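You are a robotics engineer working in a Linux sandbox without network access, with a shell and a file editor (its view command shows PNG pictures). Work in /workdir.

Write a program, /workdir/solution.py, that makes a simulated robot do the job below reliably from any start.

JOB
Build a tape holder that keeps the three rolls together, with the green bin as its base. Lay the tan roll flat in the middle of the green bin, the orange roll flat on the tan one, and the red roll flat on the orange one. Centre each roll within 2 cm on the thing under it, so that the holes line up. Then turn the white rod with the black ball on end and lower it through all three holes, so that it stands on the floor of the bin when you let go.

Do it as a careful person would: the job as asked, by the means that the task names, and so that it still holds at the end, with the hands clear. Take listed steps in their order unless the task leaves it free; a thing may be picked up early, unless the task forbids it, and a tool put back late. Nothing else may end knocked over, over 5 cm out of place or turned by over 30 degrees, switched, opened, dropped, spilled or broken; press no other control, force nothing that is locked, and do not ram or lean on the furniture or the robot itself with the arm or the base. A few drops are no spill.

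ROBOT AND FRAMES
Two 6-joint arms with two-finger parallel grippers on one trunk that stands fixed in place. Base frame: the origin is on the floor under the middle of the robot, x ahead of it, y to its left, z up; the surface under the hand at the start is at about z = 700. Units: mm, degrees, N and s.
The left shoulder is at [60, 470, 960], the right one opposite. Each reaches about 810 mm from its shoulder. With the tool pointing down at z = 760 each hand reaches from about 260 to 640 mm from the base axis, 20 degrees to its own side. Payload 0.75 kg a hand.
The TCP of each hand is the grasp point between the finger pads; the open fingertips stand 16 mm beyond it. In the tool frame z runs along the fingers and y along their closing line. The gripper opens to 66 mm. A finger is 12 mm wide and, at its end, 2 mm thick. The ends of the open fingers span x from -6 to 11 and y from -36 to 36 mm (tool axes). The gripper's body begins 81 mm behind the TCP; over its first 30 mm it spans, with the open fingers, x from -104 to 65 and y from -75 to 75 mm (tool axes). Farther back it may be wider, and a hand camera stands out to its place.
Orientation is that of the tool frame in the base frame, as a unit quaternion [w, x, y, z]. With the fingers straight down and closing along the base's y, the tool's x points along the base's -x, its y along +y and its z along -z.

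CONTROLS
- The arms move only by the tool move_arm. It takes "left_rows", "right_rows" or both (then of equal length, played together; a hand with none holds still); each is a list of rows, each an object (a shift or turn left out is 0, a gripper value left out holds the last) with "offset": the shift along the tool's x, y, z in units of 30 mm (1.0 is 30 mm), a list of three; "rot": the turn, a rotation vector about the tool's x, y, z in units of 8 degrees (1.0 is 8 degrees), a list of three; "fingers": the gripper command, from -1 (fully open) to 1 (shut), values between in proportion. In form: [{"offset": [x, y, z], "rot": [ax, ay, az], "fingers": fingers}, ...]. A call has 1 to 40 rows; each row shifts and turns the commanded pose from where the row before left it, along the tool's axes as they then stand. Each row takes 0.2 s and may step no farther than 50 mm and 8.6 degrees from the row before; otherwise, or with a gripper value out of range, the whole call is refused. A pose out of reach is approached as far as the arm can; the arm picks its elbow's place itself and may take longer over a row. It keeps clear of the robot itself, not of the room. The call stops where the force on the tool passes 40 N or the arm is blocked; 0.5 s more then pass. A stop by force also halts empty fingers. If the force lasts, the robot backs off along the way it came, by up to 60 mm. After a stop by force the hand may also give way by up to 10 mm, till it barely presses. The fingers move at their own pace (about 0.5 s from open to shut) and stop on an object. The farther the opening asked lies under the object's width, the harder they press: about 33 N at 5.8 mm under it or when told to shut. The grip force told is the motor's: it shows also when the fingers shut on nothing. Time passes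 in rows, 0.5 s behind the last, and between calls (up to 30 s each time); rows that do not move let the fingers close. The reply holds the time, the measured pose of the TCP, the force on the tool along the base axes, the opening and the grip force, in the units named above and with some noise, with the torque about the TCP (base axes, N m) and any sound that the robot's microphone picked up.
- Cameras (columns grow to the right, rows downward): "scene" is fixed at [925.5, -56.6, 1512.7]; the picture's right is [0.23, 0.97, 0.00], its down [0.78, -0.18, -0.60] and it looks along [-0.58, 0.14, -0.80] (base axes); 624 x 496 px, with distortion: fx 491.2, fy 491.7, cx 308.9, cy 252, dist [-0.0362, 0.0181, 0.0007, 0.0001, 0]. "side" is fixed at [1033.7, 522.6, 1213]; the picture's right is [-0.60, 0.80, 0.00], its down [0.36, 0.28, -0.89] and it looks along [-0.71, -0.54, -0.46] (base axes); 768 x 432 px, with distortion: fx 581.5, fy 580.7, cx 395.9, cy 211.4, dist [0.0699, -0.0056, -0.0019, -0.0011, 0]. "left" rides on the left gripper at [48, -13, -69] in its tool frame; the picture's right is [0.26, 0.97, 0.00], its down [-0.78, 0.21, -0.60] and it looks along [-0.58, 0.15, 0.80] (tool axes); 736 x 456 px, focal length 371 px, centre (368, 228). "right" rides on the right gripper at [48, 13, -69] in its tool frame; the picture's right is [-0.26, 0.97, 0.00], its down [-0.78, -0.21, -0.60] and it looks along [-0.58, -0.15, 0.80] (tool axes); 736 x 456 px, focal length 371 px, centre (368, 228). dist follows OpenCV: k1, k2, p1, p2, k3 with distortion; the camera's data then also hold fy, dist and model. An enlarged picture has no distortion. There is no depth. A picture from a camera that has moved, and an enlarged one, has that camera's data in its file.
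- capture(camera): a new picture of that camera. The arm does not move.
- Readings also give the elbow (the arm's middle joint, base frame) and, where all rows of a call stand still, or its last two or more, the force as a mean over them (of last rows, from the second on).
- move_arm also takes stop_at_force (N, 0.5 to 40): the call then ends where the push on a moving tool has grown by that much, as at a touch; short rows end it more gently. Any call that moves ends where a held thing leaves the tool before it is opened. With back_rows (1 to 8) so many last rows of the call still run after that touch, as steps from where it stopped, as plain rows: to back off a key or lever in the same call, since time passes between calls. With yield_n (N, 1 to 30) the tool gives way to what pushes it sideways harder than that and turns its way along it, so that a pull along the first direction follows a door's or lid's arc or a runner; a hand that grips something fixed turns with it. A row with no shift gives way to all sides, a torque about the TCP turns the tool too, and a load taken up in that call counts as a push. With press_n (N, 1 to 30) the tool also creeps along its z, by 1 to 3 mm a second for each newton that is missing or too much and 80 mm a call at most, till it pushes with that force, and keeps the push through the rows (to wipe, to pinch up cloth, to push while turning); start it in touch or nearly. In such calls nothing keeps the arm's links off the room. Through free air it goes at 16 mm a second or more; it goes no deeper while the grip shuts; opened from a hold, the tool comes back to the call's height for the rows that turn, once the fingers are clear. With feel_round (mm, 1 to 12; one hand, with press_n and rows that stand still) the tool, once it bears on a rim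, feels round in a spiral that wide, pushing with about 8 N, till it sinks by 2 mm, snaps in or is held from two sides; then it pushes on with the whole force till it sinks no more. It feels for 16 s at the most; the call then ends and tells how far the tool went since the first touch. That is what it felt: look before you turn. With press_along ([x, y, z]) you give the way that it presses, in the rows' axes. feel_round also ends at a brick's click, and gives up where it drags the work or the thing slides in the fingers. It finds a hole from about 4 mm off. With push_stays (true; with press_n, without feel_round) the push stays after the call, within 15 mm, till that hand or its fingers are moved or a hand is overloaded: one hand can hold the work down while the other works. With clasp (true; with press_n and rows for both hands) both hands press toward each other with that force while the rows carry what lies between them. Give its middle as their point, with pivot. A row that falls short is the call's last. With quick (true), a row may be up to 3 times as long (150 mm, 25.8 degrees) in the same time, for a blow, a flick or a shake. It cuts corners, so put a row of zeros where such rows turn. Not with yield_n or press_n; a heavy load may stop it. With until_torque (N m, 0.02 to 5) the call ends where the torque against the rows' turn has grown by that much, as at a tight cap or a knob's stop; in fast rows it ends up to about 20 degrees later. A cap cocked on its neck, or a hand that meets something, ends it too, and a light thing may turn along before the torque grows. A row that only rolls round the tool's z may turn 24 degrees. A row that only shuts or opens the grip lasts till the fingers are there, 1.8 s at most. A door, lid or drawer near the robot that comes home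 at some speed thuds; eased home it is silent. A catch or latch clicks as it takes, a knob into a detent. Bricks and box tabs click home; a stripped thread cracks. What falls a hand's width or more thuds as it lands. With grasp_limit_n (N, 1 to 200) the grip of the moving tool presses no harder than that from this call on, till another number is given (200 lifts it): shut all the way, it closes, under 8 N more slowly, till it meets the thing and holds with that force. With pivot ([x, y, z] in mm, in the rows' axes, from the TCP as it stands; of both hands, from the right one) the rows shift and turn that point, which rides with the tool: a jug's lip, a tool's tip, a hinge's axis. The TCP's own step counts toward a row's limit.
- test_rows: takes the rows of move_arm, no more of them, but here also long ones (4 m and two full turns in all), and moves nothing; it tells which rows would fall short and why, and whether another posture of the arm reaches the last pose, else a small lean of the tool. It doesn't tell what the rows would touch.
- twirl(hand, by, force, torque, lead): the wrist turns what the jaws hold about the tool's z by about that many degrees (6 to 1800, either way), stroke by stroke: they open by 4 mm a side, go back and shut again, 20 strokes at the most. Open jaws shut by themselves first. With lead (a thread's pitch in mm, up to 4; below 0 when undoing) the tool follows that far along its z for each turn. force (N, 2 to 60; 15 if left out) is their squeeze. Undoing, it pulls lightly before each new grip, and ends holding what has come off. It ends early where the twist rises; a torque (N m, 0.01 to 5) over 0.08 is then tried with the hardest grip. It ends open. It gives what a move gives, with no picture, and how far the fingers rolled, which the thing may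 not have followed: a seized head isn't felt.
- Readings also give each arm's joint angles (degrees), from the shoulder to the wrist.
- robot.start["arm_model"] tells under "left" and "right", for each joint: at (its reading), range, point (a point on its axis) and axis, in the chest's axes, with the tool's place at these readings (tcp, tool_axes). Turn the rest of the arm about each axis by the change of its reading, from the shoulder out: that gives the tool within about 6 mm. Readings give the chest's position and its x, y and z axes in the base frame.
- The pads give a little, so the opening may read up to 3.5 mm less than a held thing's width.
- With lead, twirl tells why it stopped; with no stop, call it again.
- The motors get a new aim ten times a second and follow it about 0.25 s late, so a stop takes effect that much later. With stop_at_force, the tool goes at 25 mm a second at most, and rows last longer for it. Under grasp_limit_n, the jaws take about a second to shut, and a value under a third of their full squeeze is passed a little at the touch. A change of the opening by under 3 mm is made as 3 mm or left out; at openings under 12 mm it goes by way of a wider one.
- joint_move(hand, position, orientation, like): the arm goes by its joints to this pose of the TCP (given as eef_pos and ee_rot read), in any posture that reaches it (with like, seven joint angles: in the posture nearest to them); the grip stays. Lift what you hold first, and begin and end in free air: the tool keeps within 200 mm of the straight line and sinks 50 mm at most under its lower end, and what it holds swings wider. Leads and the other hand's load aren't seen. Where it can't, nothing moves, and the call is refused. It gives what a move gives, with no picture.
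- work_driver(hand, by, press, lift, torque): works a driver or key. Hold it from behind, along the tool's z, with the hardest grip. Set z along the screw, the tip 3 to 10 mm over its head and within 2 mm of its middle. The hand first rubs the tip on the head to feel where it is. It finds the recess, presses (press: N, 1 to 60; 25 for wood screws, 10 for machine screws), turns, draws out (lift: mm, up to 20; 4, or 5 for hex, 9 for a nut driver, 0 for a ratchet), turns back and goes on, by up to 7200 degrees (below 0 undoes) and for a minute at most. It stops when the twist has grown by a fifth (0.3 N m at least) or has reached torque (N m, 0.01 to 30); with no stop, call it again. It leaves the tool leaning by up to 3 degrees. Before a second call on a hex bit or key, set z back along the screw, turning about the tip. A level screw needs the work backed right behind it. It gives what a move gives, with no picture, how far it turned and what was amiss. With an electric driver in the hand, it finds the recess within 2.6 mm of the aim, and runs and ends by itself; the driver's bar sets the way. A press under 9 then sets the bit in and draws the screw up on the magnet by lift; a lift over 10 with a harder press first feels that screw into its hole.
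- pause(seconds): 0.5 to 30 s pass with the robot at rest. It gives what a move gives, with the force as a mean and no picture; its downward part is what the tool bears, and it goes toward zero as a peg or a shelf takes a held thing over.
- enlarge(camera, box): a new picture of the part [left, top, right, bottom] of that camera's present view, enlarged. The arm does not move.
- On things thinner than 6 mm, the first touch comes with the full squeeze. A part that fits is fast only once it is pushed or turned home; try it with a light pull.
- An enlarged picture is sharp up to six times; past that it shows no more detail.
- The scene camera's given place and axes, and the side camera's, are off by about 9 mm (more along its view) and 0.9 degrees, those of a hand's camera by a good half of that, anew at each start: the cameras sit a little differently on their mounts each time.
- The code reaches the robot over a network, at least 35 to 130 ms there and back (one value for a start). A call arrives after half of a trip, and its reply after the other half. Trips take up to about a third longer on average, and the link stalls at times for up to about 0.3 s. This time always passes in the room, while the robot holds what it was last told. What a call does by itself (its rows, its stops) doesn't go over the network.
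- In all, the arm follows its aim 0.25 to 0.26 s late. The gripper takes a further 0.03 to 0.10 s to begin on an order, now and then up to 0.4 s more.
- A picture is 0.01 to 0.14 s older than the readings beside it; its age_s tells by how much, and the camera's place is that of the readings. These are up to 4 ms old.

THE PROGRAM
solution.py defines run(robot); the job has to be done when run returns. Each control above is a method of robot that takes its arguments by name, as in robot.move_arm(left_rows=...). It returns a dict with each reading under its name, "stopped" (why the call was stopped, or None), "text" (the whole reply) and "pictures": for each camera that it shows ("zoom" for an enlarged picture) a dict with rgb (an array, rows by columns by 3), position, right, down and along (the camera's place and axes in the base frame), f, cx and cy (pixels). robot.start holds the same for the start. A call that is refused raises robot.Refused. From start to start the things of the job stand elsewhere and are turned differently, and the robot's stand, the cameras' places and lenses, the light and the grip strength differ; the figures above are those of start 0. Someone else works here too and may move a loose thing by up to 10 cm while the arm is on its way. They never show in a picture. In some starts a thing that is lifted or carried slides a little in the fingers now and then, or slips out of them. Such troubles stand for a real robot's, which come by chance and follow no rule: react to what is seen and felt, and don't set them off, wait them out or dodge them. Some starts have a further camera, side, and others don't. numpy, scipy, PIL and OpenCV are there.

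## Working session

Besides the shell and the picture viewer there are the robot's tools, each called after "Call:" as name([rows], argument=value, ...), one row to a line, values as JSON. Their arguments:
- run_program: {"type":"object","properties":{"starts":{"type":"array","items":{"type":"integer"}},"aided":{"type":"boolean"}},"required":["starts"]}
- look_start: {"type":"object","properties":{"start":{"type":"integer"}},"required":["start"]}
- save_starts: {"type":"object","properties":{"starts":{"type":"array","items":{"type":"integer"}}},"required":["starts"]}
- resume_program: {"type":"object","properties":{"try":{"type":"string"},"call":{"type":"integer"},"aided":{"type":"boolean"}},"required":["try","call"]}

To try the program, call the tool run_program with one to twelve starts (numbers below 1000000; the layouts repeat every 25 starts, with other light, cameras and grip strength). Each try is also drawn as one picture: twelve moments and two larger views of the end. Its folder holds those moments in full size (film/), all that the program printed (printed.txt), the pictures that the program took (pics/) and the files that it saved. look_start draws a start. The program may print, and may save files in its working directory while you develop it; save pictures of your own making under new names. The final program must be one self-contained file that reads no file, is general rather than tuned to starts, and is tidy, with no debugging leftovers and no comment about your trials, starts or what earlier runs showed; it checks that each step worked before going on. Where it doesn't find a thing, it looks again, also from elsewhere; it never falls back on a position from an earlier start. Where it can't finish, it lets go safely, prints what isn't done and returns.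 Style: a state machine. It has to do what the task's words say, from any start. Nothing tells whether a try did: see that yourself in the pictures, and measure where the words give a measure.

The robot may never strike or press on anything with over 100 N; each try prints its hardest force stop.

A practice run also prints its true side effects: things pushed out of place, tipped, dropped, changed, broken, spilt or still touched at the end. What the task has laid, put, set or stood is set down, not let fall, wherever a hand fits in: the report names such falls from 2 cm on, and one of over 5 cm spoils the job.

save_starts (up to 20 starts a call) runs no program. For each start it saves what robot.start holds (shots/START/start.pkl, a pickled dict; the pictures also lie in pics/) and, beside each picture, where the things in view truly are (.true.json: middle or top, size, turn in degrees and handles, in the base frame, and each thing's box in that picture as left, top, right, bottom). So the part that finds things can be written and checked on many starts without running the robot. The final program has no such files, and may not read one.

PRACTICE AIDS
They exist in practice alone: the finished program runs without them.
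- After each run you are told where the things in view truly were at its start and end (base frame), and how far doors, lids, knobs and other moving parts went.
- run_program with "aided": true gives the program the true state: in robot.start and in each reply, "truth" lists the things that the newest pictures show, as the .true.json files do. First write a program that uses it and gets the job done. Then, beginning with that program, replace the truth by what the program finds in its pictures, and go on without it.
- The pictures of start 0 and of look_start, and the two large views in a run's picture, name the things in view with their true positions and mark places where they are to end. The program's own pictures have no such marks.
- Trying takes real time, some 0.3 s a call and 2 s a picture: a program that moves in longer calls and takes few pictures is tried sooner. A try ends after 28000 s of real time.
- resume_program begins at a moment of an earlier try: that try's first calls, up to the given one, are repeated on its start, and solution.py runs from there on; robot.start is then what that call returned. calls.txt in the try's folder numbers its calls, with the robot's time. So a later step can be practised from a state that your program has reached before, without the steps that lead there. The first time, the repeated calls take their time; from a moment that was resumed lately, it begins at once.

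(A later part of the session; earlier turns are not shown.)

```bash
cd /workdir && cat src/a_geometry.py src/b_views.py src/c_things.py
```

```text
"""Stacks three tape rolls in the green bin and stands the rod in their holes.

Things are found by fitting their outlines to the pictures. The same fits tell where the soft
arms truly are and how a thing sits in the fingers. A state machine (Job) moves one thing at a time.
"""
import collections
import contextlib
import copy
import enum
import functools
import itertools

import cv2
import numpy as np
from scipy.spatial.transform import Rotation

TABLE_Z = 700.0
UP = np.array([0.0, 0.0, 1.0])
DOWN = np.diag([-1.0, 1.0, -1.0])  # The tool's axes with the fingers straight down.
HANDS = ("left", "right")


# ---------------------------------------------------------------- geometry
# A pose is a 4 x 4 matrix. Lengths are in mm, angles in degrees.

def unit(v):
    v = np.asarray(v, float)
    return v / (np.linalg.norm(v, axis=-1, keepdims=True) + 1e-12)


def heading(angle):
    return np.array([np.cos(np.radians(angle)), np.sin(np.radians(angle)), 0.0])


def bearing(v):
    return np.degrees(np.arctan2(v[1], v[0]))


def wrap(angle, period=360.0):
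    return (angle + period / 2) % period - period / 2


def angle_between(a, b):
    return np.degrees(np.arccos(np.clip(unit(a) @ unit(b), -1, 1)))


def turn(vector):
    """The rotation matrix of a rotation vector."""
    return cv2.Rodrigues(np.radians(np.asarray(vector, float)))[0]


def about_y(angle):
    c, s = np.cos(np.radians(angle)), np.sin(np.radians(angle))
    return np.array([[c, 0, s], [0, 1, 0], [-s, 0, c]])


def about_z(angle):
    c, s = np.cos(np.radians(angle)), np.sin(np.radians(angle))
    return np.array([[c, -s, 0], [s, c, 0], [0, 0, 1]])


def turn_vector(matrix):
    return Rotation.from_matrix(matrix).as_rotvec(degrees=True)


def turn_onto(a, b):
    """The smallest rotation that takes direction a to direction b."""
    return turn(unit(np.cross(a, b)) * angle_between(a, b))


def pose(position=(0, 0, 0), axes=None):
    result = np.eye(4)
    result[:3, 3] = position
    if axes is not None:
        result[:3, :3] = axes
    return result


def inverse(frame):
    return pose(-frame[:3, :3].T @ frame[:3, 3], frame[:3, :3].T)


def to_world(frame, points):
    return np.asarray(points, float) @ frame[:3, :3].T + frame[:3, 3]


def to_local(frame, points):
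    return (np.asarray(points, float) - frame[:3, 3]) @ frame[:3, :3]


def moved(frame, shift=(0, 0, 0), rotation=(0, 0, 0)):
    """The pose shifted, and turned about its own origin, along the world's axes."""
    return pose(frame[:3, 3] + shift, turn(rotation) @ frame[:3, :3])


def raised(frame, height):
    return pose(frame[:3, 3] + height * UP, frame[:3, :3])


def backed(tool, distance):
    """The tool's pose drawn back along its fingers."""
    return tool @ pose(-distance * UP)


def difference(a, b):
    """The shift and the rotation vector that lead from pose b to pose a."""
    return np.r_[a[:3, 3] - b[:3, 3], turn_vector(a[:3, :3] @ b[:3, :3].T)]


def apart(a, b):
    """The distance between two points, seen from above."""
    return np.hypot(a[0] - b[0], a[1] - b[1])


def blend(a, b, share):
    step = difference(b, a) * share
    return moved(a, step[:3], step[3:])


def ramp(x, low, high):
    return np.clip((x - low) / (high - low), 0.0, 1.0)


# ---------------------------------------------------------------- pictures

TABLE_COLOUR = np.array([0.59, 0.925, 1.0])
# Hue ramps up between the first two numbers and down between the next two;
# the last two are the ramp of the saturation.
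HUES = {
    "red": (-28, -18, 10, 16, 0.18, 0.30),
    "orange": (11, 17, 33, 39, 0.22, 0.34),
    "tan": (32, 38, 66, 85, 0.14, 0.26),
    "warm": (-28, -18, 66, 85, 0.16, 0.28),
    "green": (105, 122, 158, 172, 0.25, 0.40),
    "bin": (115, 128, 148, 154, 0.30, 0.45),
    "table": (170, 180, 205, 220, 0.12, 0.22),
    "shadow": (75, 90, 205, 220, 0.32, 0.38),
}


def colour_balance(rgb, gains=(1, 1, 1)):
    """Channel gains that take a camera's colour cast out, judged by the table if that is in view."""
    small = rgb[::4, ::4].astype(np.float32) / 255
    hue, sat, val = cv2.split(cv2.cvtColor(small, cv2.COLOR_RGB2HSV))
    table = (hue > 176) & (hue < 206) & (sat > 0.2) & (sat < 0.6) & (val > 0.4) & (val < 0.97)
    if table.mean() < 0.04:
        return np.float32(gains)
    gains = TABLE_COLOUR / np.median(small[table], axis=0)
    return np.clip(gains / gains[1], 0.85, 1.18).astype(np.float32)


def camera_pose(picture):
    axes = np.array([picture["right"], picture["down"], picture["along"]], float).T
    return pose(picture["position"], Rotation.from_matrix(axes).as_matrix())


class Body:
    """Anything with a pose that a fit may adjust."""

    def __init__(self, frame):
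        self.pose = np.array(frame, float)

    @property
    def position(self):
        return self.pose[:3, 3]


class View:
    """A picture whose camera sits at `mount` on `body`."""

    def __init__(self, picture, body, gains, mount=None):
        self.body, self.gains = body, gains
        self.mount = np.eye(4) if mount is None else mount
        self.focal = np.array([picture["f"], picture.get("fy", picture["f"])], float)
        self.centre = np.array([picture["cx"], picture["cy"]], float) - 0.5
        self.dist = picture.get("dist")
        raw = np.asarray(picture["rgb"], np.float32) / 255
        self.rgb = cv2.GaussianBlur(raw, (0, 0), 0.8) * gains
        self.size = np.array(self.rgb.shape[1::-1])
        self.maps = {}

    @property
    def camera(self):
        return self.body.pose @ self.mount

    def project(self, points):
        local = to_local(self.camera, points)
        flat = local[..., :2] / np.maximum(local[..., 2:], 1.0)
        if self.dist is not None:
            k1, k2, p1, p2, k3 = self.dist
            x, y = np.moveaxis(np.clip(flat, -1.5, 1.5), -1, 0)
            r = x * x + y * y
            s = 1 + r * (k1 + r * (k2 + r * k3))
            flat = np.stack([x * s + 2 * p1 * x * y + p2 * (r + 2 * x * x),
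                             y * s + 2 * p2 * x * y + p1 * (r + 2 * y * y)], -1)
        return flat * self.focal + self.centre

    def depth(self, points):
        return to_local(self.camera, points)[..., 2]

    def shows(self, points, margin=3):
        pixels = self.project(points)
        inside = np.all((pixels > margin) & (pixels < self.size - 1 - margin), axis=-1)
        return inside & (self.depth(points) > 15)

    def likeness(self, colour):
        """For each pixel, how well it matches the named colour, from 0 to 1."""
        if colour not in self.maps:
            hue, sat, val = cv2.split(cv2.cvtColor(self.rgb, cv2.COLOR_RGB2HSV))
            if colour == "pale":
                match = ramp(-sat, -0.28, -0.16) * ramp(val, 0.15, 0.25)
            elif colour in ("white", "grey"):
                match = self.likeness("pale") * ramp(val, 0.38, 0.55)
            elif colour == "black":
                match = ramp(-val, -0.42, -0.28) * ramp(-sat * val, -0.16, -0.10) * (1 - self.likeness("shadow"))
            else:
                a, b, c, d, pale, strong = HUES[colour]
                hue = np.where(hue > 300, hue - 360, hue)
                match = (ramp(hue, a, b) * ramp(-hue, -d, -c) * ramp(sat, pale, strong)
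                         * ramp(sat * val, 0.03, 0.07))
            self.maps[colour] = match.astype(np.float32)
        return self.maps[colour]

    def amount(self, colour, points, best=1.0):
        """How much of the colour the picture shows at the points that it takes in, or at the best share of them."""
        pixels = self.project(points)[self.shows(points)]
        if not len(pixels):
            return 0.0
        return np.sort(self.sample(self.likeness(colour), pixels[None])[0])[int(len(pixels) * (1 - best)):].mean()

    @staticmethod
    def sample(image, pixels, border=cv2.BORDER_REPLICATE):
        return cv2.remap(image, pixels.astype(np.float32), None, cv2.INTER_LINEAR, borderMode=border)


# ---------------------------------------------------------------- the things

def box_gap(offsets, half):
    """The distance from a box about the origin; below 0 inside it."""
    beyond = abs(offsets) - half
    return np.linalg.norm(np.maximum(beyond, 0), axis=-1) + np.minimum(beyond.max(-1), 0)


def ring_gap(points, inner, outer, low, high, axis=2):
    """The distance from a hollow cylinder about one of the axes; below 0 inside it."""
    radius = np.linalg.norm(np.delete(points, axis, -1), axis=-1)
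    offsets = np.stack([radius - (inner + outer) / 2, points[..., axis] - (low + high) / 2], -1)
    return box_gap(offsets, [(outer - inner) / 2, (high - low) / 2])


def circle(count):
    return np.array([heading(angle) for angle in np.arange(count) * 360 / count])


def rectangle(half, z):
    unit_square = [p for s in np.linspace(-1, 1, 9) for p in ((s, -1, 1), (s, 1, 1), (-1, s, 1), (1, s, 1))]
    return np.array(unit_square) * [*half, z]


class Edges:
    """Points on a thing's edges, with the edges' directions and the way to their coloured side."""

    def __init__(self):
        self.parts = []

    def add(self, points, along, inward, colour, crease=False, keep=True):
        """A crease is a fold within the colour that is brighter on the inward side."""
        points = np.asarray(points, float)
        keep = np.broadcast_to(keep, len(points))
        self.parts.append([np.broadcast_to(a, points.shape)[keep] for a in (points, along, inward)]
                          + [np.full(keep.sum(), colour, "U8"), np.full(keep.sum(), crease)])

    def line(self, a, b, count, inward, colour, crease=False):
        a, b = np.asarray(a, float), np.asarray(b, float)
        share = (np.arange(count)[:, None] + 0.5) / count
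        self.add(a + share * (b - a), unit(b - a), inward, colour, crease)

    def flanks(self, eye, axis, radius, low, high, count, colour):
        """The two straight outlines of a cylinder about `axis` through the origin."""
        across = eye - (eye @ axis) * axis
        if np.linalg.norm(across) < 1.1 * radius:
            return
        cos = radius / np.linalg.norm(across)
        for side in (-1, 1):
            out = cos * unit(across) + side * np.sqrt(1 - cos * cos) * np.cross(axis, unit(across))
            self.line(radius * out + low * axis, radius * out + high * axis, count, -out, colour)

    def arrays(self):
        return [np.concatenate(column) for column in zip(*self.parts)]


class Thing(Body):
    """A thing of the job. In its own frame it tells:

    edges(eye): the edges that can be seen from there.
    gap(points): how far the points are from it.
    marks(): colours, with points where a picture shows them (weight over 0) or doesn't.
    coloured_right(view): whether the picture shows its colours where it is thought to be.
    rest is the height of its origin over what it lies on; yaws are the turns that look different
    when it lies flat; tilts are those it may have after a fall; hull is points that enclose it.
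    """

    AXIS = UP

    def __init__(self):
        super().__init__(np.eye(4))
        self.found = self.handled = self.laid = False

    @property
    def axis(self):
        return self.pose[:3, :3] @ self.AXIS

    @property
    def tilt(self):
        """How far it is from lying flat."""
        return 90 - abs(90 - angle_between(self.axis, UP))

    @property
    def points(self):
        return to_world(self.pose, self.hull)

    def lies_on(self, base, slack=5.0):
        """Whether no part of its underside is more than `slack` off that height."""
        return abs(self.position[2] - self.rest - base) + self.radius * np.sin(np.radians(self.tilt)) < slack

    def level(self, base):
        """Takes it to lie flat at that height."""
        axes = turn_onto(self.axis, self.flat_axis(self.axis)) @ self.pose[:3, :3]
        self.pose = pose([*self.position[:2], base + self.rest], axes)

    @staticmethod
    def flat_axis(axis):
        """The nearest direction that its axis has when it lies flat."""
        return UP if axis[2] >= 0 else -UP

    def distance(self, points):
        return self.gap(to_local(self.pose, points))


class Roll(Thing):
    """A roll of tape; its z is its axis and its origin its middle."""

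    OUTER, CORE, HOLE, WALL_MIDDLE = 54.7, 40.8, 38.0, 44.6
    radius, yaws, tilts = 55.0, range(1), (14, 28, 55, 90)

    def __init__(self, colour, height):
        super().__init__()
        self.name, self.colour, self.rest = colour + " roll", colour, height / 2
        self.hull = np.vstack([self.OUTER * circle(16) + z * UP for z in (-self.rest, 0, self.rest)])

    def edges(self, eye):
        out = circle(72 if np.linalg.norm(eye) > 160 else 180)
        along = np.cross(UP, out)
        face = UP * self.rest * np.sign(eye[2])
        side_seen = np.sum(unit(eye - self.OUTER * out) * out, axis=1)
        edges = Edges()
        edges.add(self.OUTER * out - face, along, face, "warm", keep=side_seen > 0.05)
        edges.flanks(eye, UP, self.OUTER, 3 - self.rest, self.rest - 3, 8, "warm")
        if abs(eye[2]) > self.rest + 8:
            edges.add(self.CORE * out + face, along, out, "warm")
            edges.add(self.OUTER * out + face, along, -out, "warm", keep=side_seen < -0.02)
            edges.add(self.OUTER * out + face, along, -out, "warm", True, keep=side_seen > 0.1)
        else:
            edges.add(self.OUTER * out + face, along, -face, "warm", keep=side_seen > 0.05)
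        return edges

    def gap(self, points):
        return ring_gap(points, self.HOLE, self.OUTER, -self.rest, self.rest)

    def marks(self):
        ring, top = circle(24), self.rest * UP
        return [(self.colour, 47 * ring + top, 0.6), (self.colour, 52 * ring, 0.4),
                ("warm", 22 * ring + top, -0.4), ("warm", 70 * ring + top, -0.4)]

    def coloured_right(self, view):
        out = circle(36)
        points = to_world(self.pose, np.r_[self.OUTER * out - UP * self.rest / 2, 50 * out])
        amounts = {colour: view.amount(colour, points) for colour in ("tan", "orange", "red")}
        return amounts[self.colour] >= max(0.12, *amounts.values())


class Bin(Thing):
    """The open bin; its x is its long axis and its origin the middle of its underside."""

    LIP, BODY, INSIDE = np.array([85.8, 65.8]), np.array([79.7, 59.7]), np.array([75.0, 55.0])
    RIM_Z, LIP_Z, FLOOR_Z = 59.5, 46.5, 6.3
    name, radius, rest, yaws, tilts = "green bin", 108.0, 0.0, range(0, 180, 10), ()
    hull = np.array(list(itertools.product((-LIP[0], LIP[0]), (-LIP[1], LIP[1]), (0, RIM_Z))))

    def edges(self, eye):
        edges = Edges()
        for axis, sign in itertools.product((0, 1), (-1, 1)):
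            out, along = np.eye(3)[axis] * sign, np.eye(3)[1 - axis]
            if eye @ out < self.LIP[axis]:
                levels = [(self.LIP, self.RIM_Z - 0.6, -out, "bin", False)]
            else:
                levels = [(self.BODY, 0.5, UP, "green", False), (self.LIP, self.LIP_Z, UP, "green", True)]
            if eye @ out < self.INSIDE[axis] - 25:
                levels += [(self.INSIDE, self.RIM_Z - 0.8, out, "green", True),
                           (self.INSIDE, self.FLOOR_Z, -out, "green", True)]
            for half, z, *look in levels:
                middle, reach = out * half[axis] + UP * z, along * (half[1 - axis] - 7)
                edges.line(middle - reach, middle + reach, 22 if axis else 16, *look)
        for sx, sy in itertools.product((-1, 1), repeat=2):
            corner = np.r_[(self.BODY - 0.3) * (sx, sy), 0]
            if (eye[0] * sx > self.BODY[0]) != (eye[1] * sy > self.BODY[1]):
                edges.line(corner + 4 * UP, corner + 40 * UP, 6, -corner, "green")
        return edges

    def gap(self, points):
        def block(half, low, high):
            return box_gap(points - UP * (low + high) / 2, np.r_[half, (high - low) / 2])

        outside = np.minimum(block(self.BODY, 0, self.RIM_Z), block(self.LIP, self.LIP_Z, self.RIM_Z))
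        return np.maximum(outside, -block(self.INSIDE, self.FLOOR_Z, 400))

    def marks(self):
        return [("bin", rectangle(self.LIP - 6, self.RIM_Z), 0.6), ("bin", rectangle(self.BODY - 6, 0), 0.4),
                ("bin", rectangle(self.LIP + 12, self.RIM_Z), -0.5), ("bin", rectangle(self.BODY + 14, 0), -0.5)]

    def coloured_right(self, view):
        return view.amount("green", to_world(self.pose, rectangle(self.LIP - 5, self.RIM_Z))) > 0.3


class Rod(Thing):
    """The rod; its x points from the yoke to the ball and its origin is its middle."""

    HALF, TUBE, BALL, BALL_X, YOKE, YOKE_X = 100.0, 12.7, 21.0, 82.0, 27.0, -58.0
    AXIS = np.array([1.0, 0, 0])
    name, radius, rest, yaws, tilts = "rod", 105.0, 21.0, range(0, 360, 8), (-30, -15, 15, 30, 50, 70, 90)
    hull = np.vstack([np.roll(circle(8), 1, axis=1) * radius + [x, 0, 0] for x, radius in
                      ((-100, 21), (-60, 21), (-20, 13), (20, 13), (55, 13), (82, 21), (100, 13))])

    @property
    def tilt(self):
        return abs(90 - angle_between(self.axis, UP))

    @staticmethod
    def flat_axis(axis):
        return unit(axis * [1, 1, 0])

    def level(self, base):
        self.pose = pose([*self.position[:2], base + self.rest], about_z(bearing(self.axis)))

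    def point(self, x):
        return self.position + x * self.axis

    def edges(self, eye):
        axis, edges = self.AXIS, Edges()
        count = 30 if np.linalg.norm(eye) > 110 else 60
        edges.flanks(eye, axis, self.TUBE, self.YOKE_X + 6, self.BALL_X - 22, count, "white")
        middle = axis * self.BALL_X
        look = unit(eye - middle)
        cos = self.BALL / max(np.linalg.norm(eye - middle), 1.1 * self.BALL)
        first = unit(np.cross(look, axis + 1e-3))
        ring = circle(48) @ np.array([first, np.cross(look, first), look])
        out = cos * look + np.sqrt(1 - cos * cos) * ring
        edges.add(middle + self.BALL * out, np.cross(look, ring), -ring, "black", keep=abs(out[:, 0]) < 0.72)
        if unit(eye - axis * self.HALF)[0] > (0.15 if np.linalg.norm(eye - middle) < 250 else 0.4):
            out = np.roll(circle(32), 1, axis=1)
            end = np.where(out @ eye > self.TUBE, self.HALF - 1.3, self.HALF)[:, None] * axis
            edges.add(end + self.TUBE * out, np.cross(axis, out), -out, "grey")
        return edges

    def gap(self, points):
        tube = ring_gap(points, -self.TUBE, self.TUBE, -self.HALF, self.HALF, axis=0)
        yoke = ring_gap(points, -self.YOKE, self.YOKE - 3, -self.HALF, self.YOKE_X, axis=0)
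        ball = np.linalg.norm(points - [self.BALL_X, 0, 0], axis=-1) - self.BALL
        return np.minimum.reduce([tube, yoke, np.maximum(ball, points[..., 0] - self.HALF)])

    def marks(self):
        line = np.linspace(-50, 50, 14)[:, None] * self.AXIS
        return [("white", line, 0.65), ("black", (self.BALL_X - 3) * self.AXIS + 9 * circle(6), 0.35),
                ("white", np.r_[line + [0, 36, 0], line - [0, 36, 0]], -0.65)]

    def coloured_right(self, view):
        tube = self.point(np.linspace(-50, 58, 18)[:, None])
        ball = self.point(self.BALL_X) + 14 * circle(12) @ view.camera[:3, :3].T
        return (view.amount("white", tube, best=0.3) > 0.4
                and (view.amount("black", ball, best=0.5) > 0.55 or not view.shows(ball).all()))


class Fingers(Thing):
    """The outlines of the two fingers as the hand's own camera sees them, in the tool frame."""

    name, radius = "fingers", 80.0

    def __init__(self, opening):
        super().__init__()
        self.opening = opening

    def edges(self, eye):
        edges = Edges()
        for side in (-1, 1):
            y = side * self.opening / 2
            edges.line([8.5, y + side * 1.45, 16], [17.1, y + side * 15.6, -29], 20, [-1, -side, 0], "black")
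            edges.line([-1.3, y, 16], [8.5, y, 16], 8, [0, side, -1], "black")
            edges.line([-1.3, y, 16], [-12.1, y, -29], 20, [1, side, 0], "black")
        return edges

    def gap(self, points):
        return np.ones(points.shape[:-1])
```

```bash
cd /workdir && cat src/d_fit.py src/e_find.py src/f_chain.py src/g_arm.py
```

```text
# ---------------------------------------------------------------- fitting models to pictures

def hidden(points, eye, solids):
    """Which of the points have one of the solids between them and the eye."""
    steps = np.r_[np.arange(3, 120, 3.0), np.arange(120, 420, 10.0)]
    rays = points[:, None] + unit(eye - points)[:, None] * steps[:, None]
    before = steps < np.linalg.norm(eye - points, axis=1)[:, None]
    blocked = np.zeros(len(points), bool)
    for solid in solids:
        if np.linalg.norm(solid.position - points.mean(0)) < 400 + solid.radius:
            blocked |= np.any((solid.distance(rays) < -1) & before, axis=1)
    return blocked


class Match:
    """The edges that a picture shows near where a thing's model puts them."""

    def __init__(self, view, thing, reach, others=()):
        self.view, self.thing = view, thing
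        eye = view.camera[:3, 3]
        local, along, inward, colours, creases = thing.edges(to_local(thing.pose, eye)).arrays()
        points = to_world(thing.pose, local)
        keep = view.shows(points, 5)
        if keep.any():
            keep[keep] = ~hidden(points[keep], eye, [thing, *(o for o in others if o is not thing)])
        local, along, inward, colours, creases, points = (
            a[keep] for a in (local, along, inward, colours, creases, points))
        pixels = view.project(points)
        tangent = unit(view.project(to_world(thing.pose, local + 0.5 * along)) - pixels)
        normal = tangent @ [[0, 1], [-1, 0]]
        inside = view.project(to_world(thing.pose, local + 0.5 * unit(inward))) - pixels
        normal *= -np.sign(np.sum(normal * inside, axis=1))[:, None]
        scale = view.focal[0] / view.depth(points)
        offset, found = np.zeros(len(points)), np.zeros(len(points), bool)
        for colour in set(colours):
            some = colours == colour
            offset[some], found[some] = self.search(
                pixels[some], normal[some], reach * scale[some] + 1.5, colour, creases[some])
        covered = np.zeros(len(points), bool)  # By a finger or an arm, which are black.
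        if len(points):
            dark = view.sample(view.likeness("black"), (pixels + 2 * normal)[None])[0] > 0.5
            covered = dark & (colours != "grey")
        self.expected = int(np.sum(found | ~covered))
        self.local, self.normal, self.scale = local[found], normal[found], scale[found]
        self.target = (pixels + offset[:, None] * normal)[found]
        self.crease = creases[found]

    def search(self, pixels, normal, reach, colour, crease):
        """Along each normal, the offset of the edge that best fits the colours on its two sides."""
        view, gap = self.view, 3
        width = int(min(reach.max(), 110)) + gap + 1
        offsets = np.arange(-width, width + 1.0)
        line = pixels[:, None] + offsets[:, None] * normal[:, None]
        sideways = 1.5 * (normal @ [[0, 1], [-1, 0]])[:, None]

        def profile(image):
            return sum(view.sample(image, line + k * sideways) for k in (-1, 0, 1)) / 3

        rgb, like = profile(view.rgb), profile(view.likeness(colour))
        slope = np.linalg.norm(np.gradient(rgb, axis=1), axis=2)
        inner, outer = np.roll(like, gap, 1), np.roll(like, -gap, 1)
        light = rgb.sum(2) + 0.1
        darkening = 1 - np.roll(light, -gap, 1) / np.roll(light, gap, 1)
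        fold = np.minimum(inner, outer) * ramp(darkening, 0.03, 0.3) * 0.7 * (reach < 16)[:, None]
        if colour == "bin":  # The floor behind the rim is green too, and not always of a bluer kind.
            inner = np.roll(profile(view.likeness("green")), gap, 1)
            outer *= 1 - 0.4 * ramp(abs(darkening), 0.1, 0.3)
        if colour == "white":  # The tube is shiny, and dark where it mirrors a finger.
            pale = profile(view.likeness("pale"))
            inner, outer = np.maximum(inner, 0.6 * np.roll(pale, gap, 1)), np.roll(pale, -gap, 1)
        outline = inner * (1 - outer)
        if colour == "green":  # The bin's label begins right under its lip.
            fold = np.maximum(fold, outline)
        score = np.where(crease[:, None], fold, outline) * ramp(slope, 0.004, 0.02)
        if colour not in ("black", "grey"):  # Where a black finger covers a thing, that isn't its edge.
            score *= 1 - np.roll(profile(view.likeness("black")), -gap - 1, 1)
        peak = (slope >= np.roll(slope, 1, 1)) & (slope > np.roll(slope, -1, 1))
        seen = np.all((line > gap) & (line < view.size - 1 - gap), axis=2)
        score *= peak & seen & (abs(offsets) <= np.minimum(reach, width - gap - 1)[:, None])
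        rank = score * np.sqrt(slope) * (1 - 0.5 * (offsets / reach[:, None]) ** 2) * (score > 0.15)
        best = np.clip(np.argmax(rank, axis=1), 1, len(offsets) - 2)
        rows = np.arange(len(pixels))
        a, b, c = (slope[rows, best + k] for k in (-1, 0, 1))
        fine = np.clip(0.5 * (a - c) / np.minimum(a - 2 * b + c, -1e-9), -0.5, 0.5)
        return offsets[best] + fine, rank[rows, best] > 0

    def errors(self):
        """How far each found edge lies outside the model's, in mm at the thing."""
        pixels = self.view.project(to_world(self.thing.pose, self.local))
        return np.sum((self.target - pixels) * self.normal, axis=1) / self.scale

    def slopes(self, body):
        """How the model's edges move outward as the body shifts and turns."""
        points = to_world(self.thing.pose, self.local)
        camera = self.view.camera
        local = to_local(camera, points)
        sight = np.c_[self.normal, -np.sum(self.normal * local[:, :2], axis=1) / local[:, 2]]
        push = sight @ camera[:3, :3].T
        sign = (body is self.thing) - (body is self.view.body)
        return sign * np.c_[push, np.radians(np.cross(points - body.position, push))]

    def good(self):
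        return int(np.sum(abs(self.errors()) < 0.6 + 1.0 / self.scale))


class Fit:
    """Adjusts the poses of the `free` bodies till the models' edges lie on the pictures' edges.

    sights: pairs of a view and a thing in it. free: for each body, how far it may be off
    (three shifts and three turns along the world's axes). reaches: how far to search, by turns.
    """

    def __init__(self, sights, free, reaches, others=()):
        self.before = {body: body.pose for body in free}
        stiffness = 1 / np.concatenate([np.asarray(free[body], float) for body in free]) ** 2
        for reach in reaches:
            self.matches = [Match(view, thing, reach, others) for view, thing in sights]
            for narrowing in (1.0, 0.5, 0.25, 0.15):
                system = np.diag(stiffness)
                pull = stiffness * np.concatenate([difference(self.before[body], body.pose) for body in free])
                for match in self.matches:
                    errors = match.errors()
                    noise = 0.3 + 0.5 / match.scale
                    spread = np.maximum(noise, reach * narrowing)
                    weights = 1 / (1 + (errors / spread) ** 2) ** 2 / (noise * spread) / 6
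                    slopes = np.hstack([match.slopes(body) for body in free])
                    system += slopes.T @ (slopes * weights[:, None])
                    pull += slopes.T @ (errors * weights)
                for body, step in zip(free, np.linalg.solve(system, pull).reshape(-1, 6)):
                    body.pose = moved(body.pose, step[:3], step[3:])

    def share(self):
        """The share of the models' edge points that lie on edges of the pictures."""
        return sum(m.good() for m in self.matches) / max(sum(m.expected for m in self.matches), 1)

    def merit(self):
        return sum(m.good() ** 2 / max(m.expected, 1) for m in self.matches)

    def witnesses(self, thing, share=0.45):
        """The views that show the thing's edges where it is now thought to be."""
        return [m.view for m in self.matches if m.thing is thing and m.good() >= max(20, share * m.expected)]


# ---------------------------------------------------------------- finding things

CELL = 4.0
GRID = np.stack(np.meshgrid(np.arange(100, 900, CELL), np.arange(-720, 720, CELL), indexing="ij"), -1)
HELD_STILL = 1e-3


def from_above(view, colour, z):
    """The colour's likeness at each cell of the grid, in the level plane at height z."""
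    points = np.dstack([GRID, np.full(GRID.shape[:2], z)])
    pixels = np.where(view.shows(points, 0)[..., None], view.project(points), -9)
    return view.sample(view.likeness(colour), pixels, cv2.BORDER_CONSTANT)


def table_area(view):
    """The cells within the outline of the table, as far as the picture shows it."""
    table = cv2.morphologyEx((from_above(view, "table", TABLE_Z) > 0.5).astype(np.uint8),
                             cv2.MORPH_OPEN, np.ones((9, 9)))
    area = np.zeros_like(table)
    count, labels, stats, _ = cv2.connectedComponentsWithStats(table)
    if count > 1:
        large = 1 + np.flatnonzero(stats[1:, cv2.CC_STAT_AREA] > 0.15 * stats[1:, cv2.CC_STAT_AREA].max())
        cv2.fillConvexPoly(area, cv2.convexHull(cv2.findNonZero(np.isin(labels, large).astype(np.uint8))), 1)
    return area


def likely_poses(thing, view, base=TABLE_Z, count=5, askew=False):
    """The poses in which the picture looks most as if the thing lay, flat or askew, at the height `base`."""
    if askew:
        attitudes = [about_z(yaw) @ about_y(-tilt) for yaw in range(0, 360, 15) for tilt in thing.tilts]
    else:
        attitudes = [about_z(yaw) for yaw in thing.yaws]
    area = table_area(view)
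    area = cv2.erode(area, np.ones((19, 19))) if isinstance(thing, Bin) else cv2.dilate(area, np.ones((25, 25)))
    border, (rows, columns), peaks = 36, area.shape, []

    @functools.cache
    def layer(colour, level):
        return np.pad(from_above(view, colour, base + 6 * level), border)

    for axes in attitudes:
        height = -(thing.hull @ axes[2]).min()
        score = np.zeros(area.shape, np.float32)
        for colour, points, weight in thing.marks():
            for i, j, level in np.round((points @ axes.T + height * UP) / [CELL, CELL, 6]).astype(int):
                score += weight / len(points) * layer(colour, level)[border + i:, border + j:][:rows, :columns]
        score *= area
        for _ in range(count):
            i, j = np.unravel_index(score.argmax(), score.shape)
            peaks.append((score[i, j], pose([*GRID[i, j], base + height], axes)))
            cv2.circle(score, (int(j), int(i)), 6, 0, cv2.FILLED)
    poses = []
    peaks.sort(key=lambda peak: -peak[0])
    for score, guess in peaks:
        if len(poses) < count and score > max(0.15, 0.5 * peaks[0][0]) and all(
                apart(guess[:3, 3], p[:3, 3]) > 25 or np.linalg.norm(difference(guess, p)[3:]) > 25 for p in poses):
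            poses.append(guess)
    return poses


def doubt_of(thing, shift, angle):
    """How far a fit may move the thing. What lies flat stays flat."""
    if thing.tilt < 0.1:
        return [shift, shift, HELD_STILL, HELD_STILL, HELD_STILL, angle]
    return [shift] * 3 + [angle] * 3


def best_fit(thing, views, guesses, others, doubt=None, reaches=(16, 8, 4, 2)):
    """Fits the thing from each guess and leaves it in the best sound pose. Gives that fit's share, or 0."""
    best, known = (0.0, 0.0, thing.pose), thing.position
    for guess in guesses:
        thing.pose = guess
        fit = Fit([(view, thing) for view in views], {thing: doubt or doubt_of(thing, 30, 20)}, reaches, others)
        stayed = np.linalg.norm(thing.position - known) < 20  # Elsewhere, its colours have to tell it from others.
        if fit.merit() > best[0] and any(stayed or thing.coloured_right(view) for view in fit.witnesses(thing)):
            best = fit.merit(), fit.share(), thing.pose
    thing.pose = best[2]
    return best[1]

# ---------------------------------------------------------------- arm kinematics

class Chain:
    """One arm's joints: swing, shoulder, elbow, forearm roll, wrist bend and wrist roll."""

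    UPPER, OFFSET, FOREARM, HAND = 300.0, 59.55, 300.0, 199.8

    def __init__(self, start, hand):
        model = start["arm_model"][hand]
        self.shoulder = np.array(start["chest position"]) + model["point"][1]
        self.low, self.high = np.delete(model["range"], 2, axis=0).T  # The third of the seven is fixed.

    def links(self, joints):
        """The elbow, the wrist and the tool's pose."""
        axes = about_z(joints[0]) @ about_y(joints[1])
        elbow = self.shoulder + axes @ [self.OFFSET, 0, self.UPPER]
        axes = axes @ about_y(joints[2])
        wrist = elbow + axes[:, 2] * self.FOREARM
        axes = axes @ about_z(joints[3]) @ about_y(joints[4]) @ about_z(joints[5])
        return elbow, wrist, pose(wrist + axes[:, 2] * self.HAND, axes)

    def forward(self, joints):
        return self.links(joints)[2]

    def solve(self, tool):
        """The joint angles, elbow up and wrist bent forward, and how much reach is to spare."""
        arm = tool[:3, 3] - tool[:3, 2] * self.HAND - self.shoulder
        upper, span = np.hypot(self.UPPER, self.OFFSET), np.linalg.norm(arm)
        spare = upper + self.FOREARM - span
        bend = np.arccos(np.clip((span ** 2 - upper ** 2 - self.FOREARM ** 2) / (2 * upper * self.FOREARM), -1, 1))
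        lift = np.arctan2(self.FOREARM * np.sin(bend), upper + self.FOREARM * np.cos(bend))
        kink = np.arctan2(self.OFFSET, self.UPPER)
        swing = bearing(arm)
        shoulder = np.degrees(np.arctan2(np.hypot(arm[0], arm[1]), arm[2]) - lift - kink)
        elbow = np.degrees(bend + kink)
        rest = (about_z(swing) @ about_y(shoulder + elbow)).T @ tool[:3, :3]
        roll = bearing(rest[:, 2])
        wrist = np.degrees(np.arccos(np.clip(rest[2, 2], -1, 1)))
        spin = bearing(((about_z(roll) @ about_y(wrist)).T @ rest)[:, 0])
        return np.array([swing, shoulder, elbow, roll, wrist, spin]), spare

    def jacobian(self, joints):
        """Shift and turn of the tool for one degree of each joint."""
        here = self.forward(joints)
        return np.array([difference(self.forward(joints + 0.01 * step), here) / 0.01 for step in np.eye(6)]).T


# ---------------------------------------------------------------- moving an arm

class Trouble(Exception):
    """A step has not gone as it should."""


class Arm:
    """One arm. `tool` is where its tool truly is, as far as the pictures have told."""

    OPEN = 66.0
    AT_REST = np.array([0.0, 1, 1, 0, 0, 0])
    AS_LENGTHS = np.array([1, 1, 1, 3, 3, 3.0])

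    def __init__(self, robot, hand):
        self.robot, self.hand = robot, hand
        self.chain = Chain(robot.start, hand)
        self.offsets, self.remainder, self.sighted = np.zeros(6), np.zeros(6), False
        self.slack, self.opening = self.AT_REST, self.OPEN
        self.read(robot.start)
        self.last_seen, self.push = self.tool, 0.0
        picture = robot.start["pictures"][hand]
        self.gains = colour_balance(picture["rgb"])
        mount = Body(inverse(self.tool) @ camera_pose(picture))
        sight = View(picture, mount, self.gains), Fingers(self.width)
        Fit([sight], {mount: [3.5, 3.5, 3.5, 0.3, 0.3, 0.3]}, (12, 6, 3, 1.5))
        self.mount = mount.pose

    def read(self, reply):
        axes = Rotation.from_quat(np.roll(reply[self.hand + "_ee_rot"], -1)).as_matrix()
        self.joints = self.chain.solve(pose(reply[self.hand + "_eef_pos"], axes))[0]
        self.width = reply[self.hand + "_width"]

    @property
    def tool(self):
        return moved(self.chain.forward(self.joints + self.offsets), self.remainder[:3], self.remainder[3:])

    def view(self):
        picture = self.robot.capture(camera=self.hand)["pictures"][self.hand]
        self.gains = colour_balance(picture["rgb"], self.gains)
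        return View(picture, Body(self.tool), self.gains, self.mount)

    def learn(self, tool):
        """Takes the tool's pose as a picture shows it, and puts the difference down to the joints."""
        joints = self.joints + self.offsets
        slopes = self.chain.jacobian(joints) * self.AS_LENGTHS[:, None]
        error = difference(tool, self.chain.forward(joints)) * self.AS_LENGTHS
        self.offsets = self.offsets + np.linalg.solve(slopes.T @ slopes + np.eye(6), slopes.T @ error)
        self.remainder = difference(tool, self.chain.forward(self.joints + self.offsets))
        self.sighted, self.last_seen = True, tool

    def solve(self, tool):
        """The joint readings at which the tool is in this pose, and the reach to spare."""
        joints, spare = self.chain.solve(moved(tool, -self.remainder[:3], -self.remainder[3:]))
        return joints - self.offsets, spare

    def ease(self, tool):
        """How far the pose is from the arm's limits and from a straight wrist; below 0 it won't do."""
        joints, spare = self.solve(tool)
        room = np.minimum(joints - self.chain.low, self.chain.high - joints) - [10, 1.5, 5, 75, 10, 15]
        return min(spare - 10, 2 * (joints[4] - 14), *(room * [2, 5, 2, 2, 2, 2]))

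    def coordinates(self, tool):
        """Distance and bearing from the shoulder, height, spin of the wrist and lean of the fingers."""
        place = tool[:3, 3] - self.chain.shoulder
        upright = turn_onto(tool[:3, 2], -UP) @ tool[:3, :3]
        roll = self.solve(tool)[0][5]
        spin = roll + wrap(bearing(place) - bearing(-upright[:, 0]) - roll)
        return np.r_[np.hypot(*place[:2]), bearing(place), place[2], spin, turn_vector(upright.T @ tool[:3, :3])]

    def pose_at(self, coordinates):
        distance, swing, height, spin = coordinates[:4]
        return pose(self.chain.shoulder + distance * heading(swing) + height * UP,
                    about_z(swing - spin) @ DOWN @ turn(coordinates[4:]))

    def between(self, start, end, step):
        """Poses after `start` up to `end`, on an arc about the shoulder and at most `step` apart."""
        a, b = self.coordinates(start), self.coordinates(end)
        change = abs(b - a)
        length = np.linalg.norm([change[0], np.radians(change[1]) * max(a[0], b[0]), change[2]])
        angle = abs(b[1] - a[1] - b[3] + a[3]) + np.linalg.norm(change[4:])
        count = int(np.ceil(max(length / step, 4 * angle / step, 1)))
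        return [self.pose_at(a + (b - a) * (i + 1) / count) for i in range(count)]

    def command(self, joints):
        """The pose to ask for so that the joints, which drag by their friction, come to these angles."""
        reach = apart(self.chain.links(joints)[1], self.chain.shoulder)
        drag = np.array([0.13, 1.04 + 0.0016 * (reach - 450), 0.36, 0.13, 0.15, 0.17])
        return self.chain.forward(joints + [0, -0.25 - drag[1], -0.45, 0, 0.1, 0] + drag * self.slack)

    def go(self, *tools, step=24.0):
        """Moves the tool through the poses, by about `step` mm a row."""
        joints, commands = self.joints, [self.command(self.joints)]
        for start, end, following in zip((self.tool, *tools), tools, (*tools[1:], tools[-1])):
            for tool in self.between(start, end, step):
                aim, spare = self.solve(tool)
                self.slack = np.clip(self.slack + (aim - joints) / 0.06, -1, 1)
                last, command = commands[-1], self.command(aim)
                size = difference(command, last)
                bend = abs(aim[2] - joints[2]) / (2 + max(spare, 0) / 10)  # A stretched elbow has to go slowly.
                count = int(np.ceil(max(np.linalg.norm(size[:3]) / 40, np.linalg.norm(size[3:]) / 8, bend, 1)))
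                commands += [blend(last, command, (i + 1) / count) for i in range(count)]
                joints = aim
            if angle_between(end[:3, 3] - start[:3, 3], following[:3, 3] - end[:3, 3]) > 50:
                commands.append(commands[-1])  # The arm trails: it is let catch up at corners and at the end.
        steps = [inverse(a) @ b for a, b in zip(commands, commands[1:])]
        rows = [{"offset": (s[:3, 3] / 30).tolist(), "rot": (turn_vector(s[:3, :3]) / 8).tolist()} for s in steps]
        for first in range(0, len(rows), 40):
            self.play(rows[first:first + 40])

    def settle(self, tool, tolerance):
        """Nudges the tool till it is within the tolerance of the pose, and tells whether it is."""
        for _ in range(3):
            if self.miss(tool) > tolerance:
                self.go(tool)
        return self.miss(tool) <= tolerance

    def press(self, *tools):
        """Goes slowly down through the poses. Gives how far the tool stays over the last, which adds to its push."""
        self.go(*tools, step=6)
        short = max(self.tool[2, 3] - tools[-1][2, 3], 0)
        self.push += short
        return short

    def relax(self):
        """Takes the push off, so that the hand doesn't spring when it lets go. Friction keeps it where it is."""
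        push, self.push = min(self.push, 40), 0.0
        if push > 4:
            self.play([{"offset": (self.tool[2, :3] * push / 60).tolist()}] * 2)

    @property
    def empty(self):
        return self.width < 8

    def miss(self, tool):
        return np.linalg.norm(tool[:3, 3] - self.tool[:3, 3])

    def grip(self, opening, force=200.0):
        self.opening = min(opening, self.OPEN)
        self.play([{}], grasp_limit_n=force)

    def play(self, rows, **options):
        options[self.hand + "_rows"] = [dict(row, fingers=1 - 2 * self.opening / self.OPEN) for row in rows]
        reply = self.robot.move_arm(**options)
        self.read(reply)
        if reply["stopped"]:
            self.slack, self.push = self.AT_REST, 0.0
            raise Trouble(f"the {self.hand} arm was {reply['stopped']}")
```

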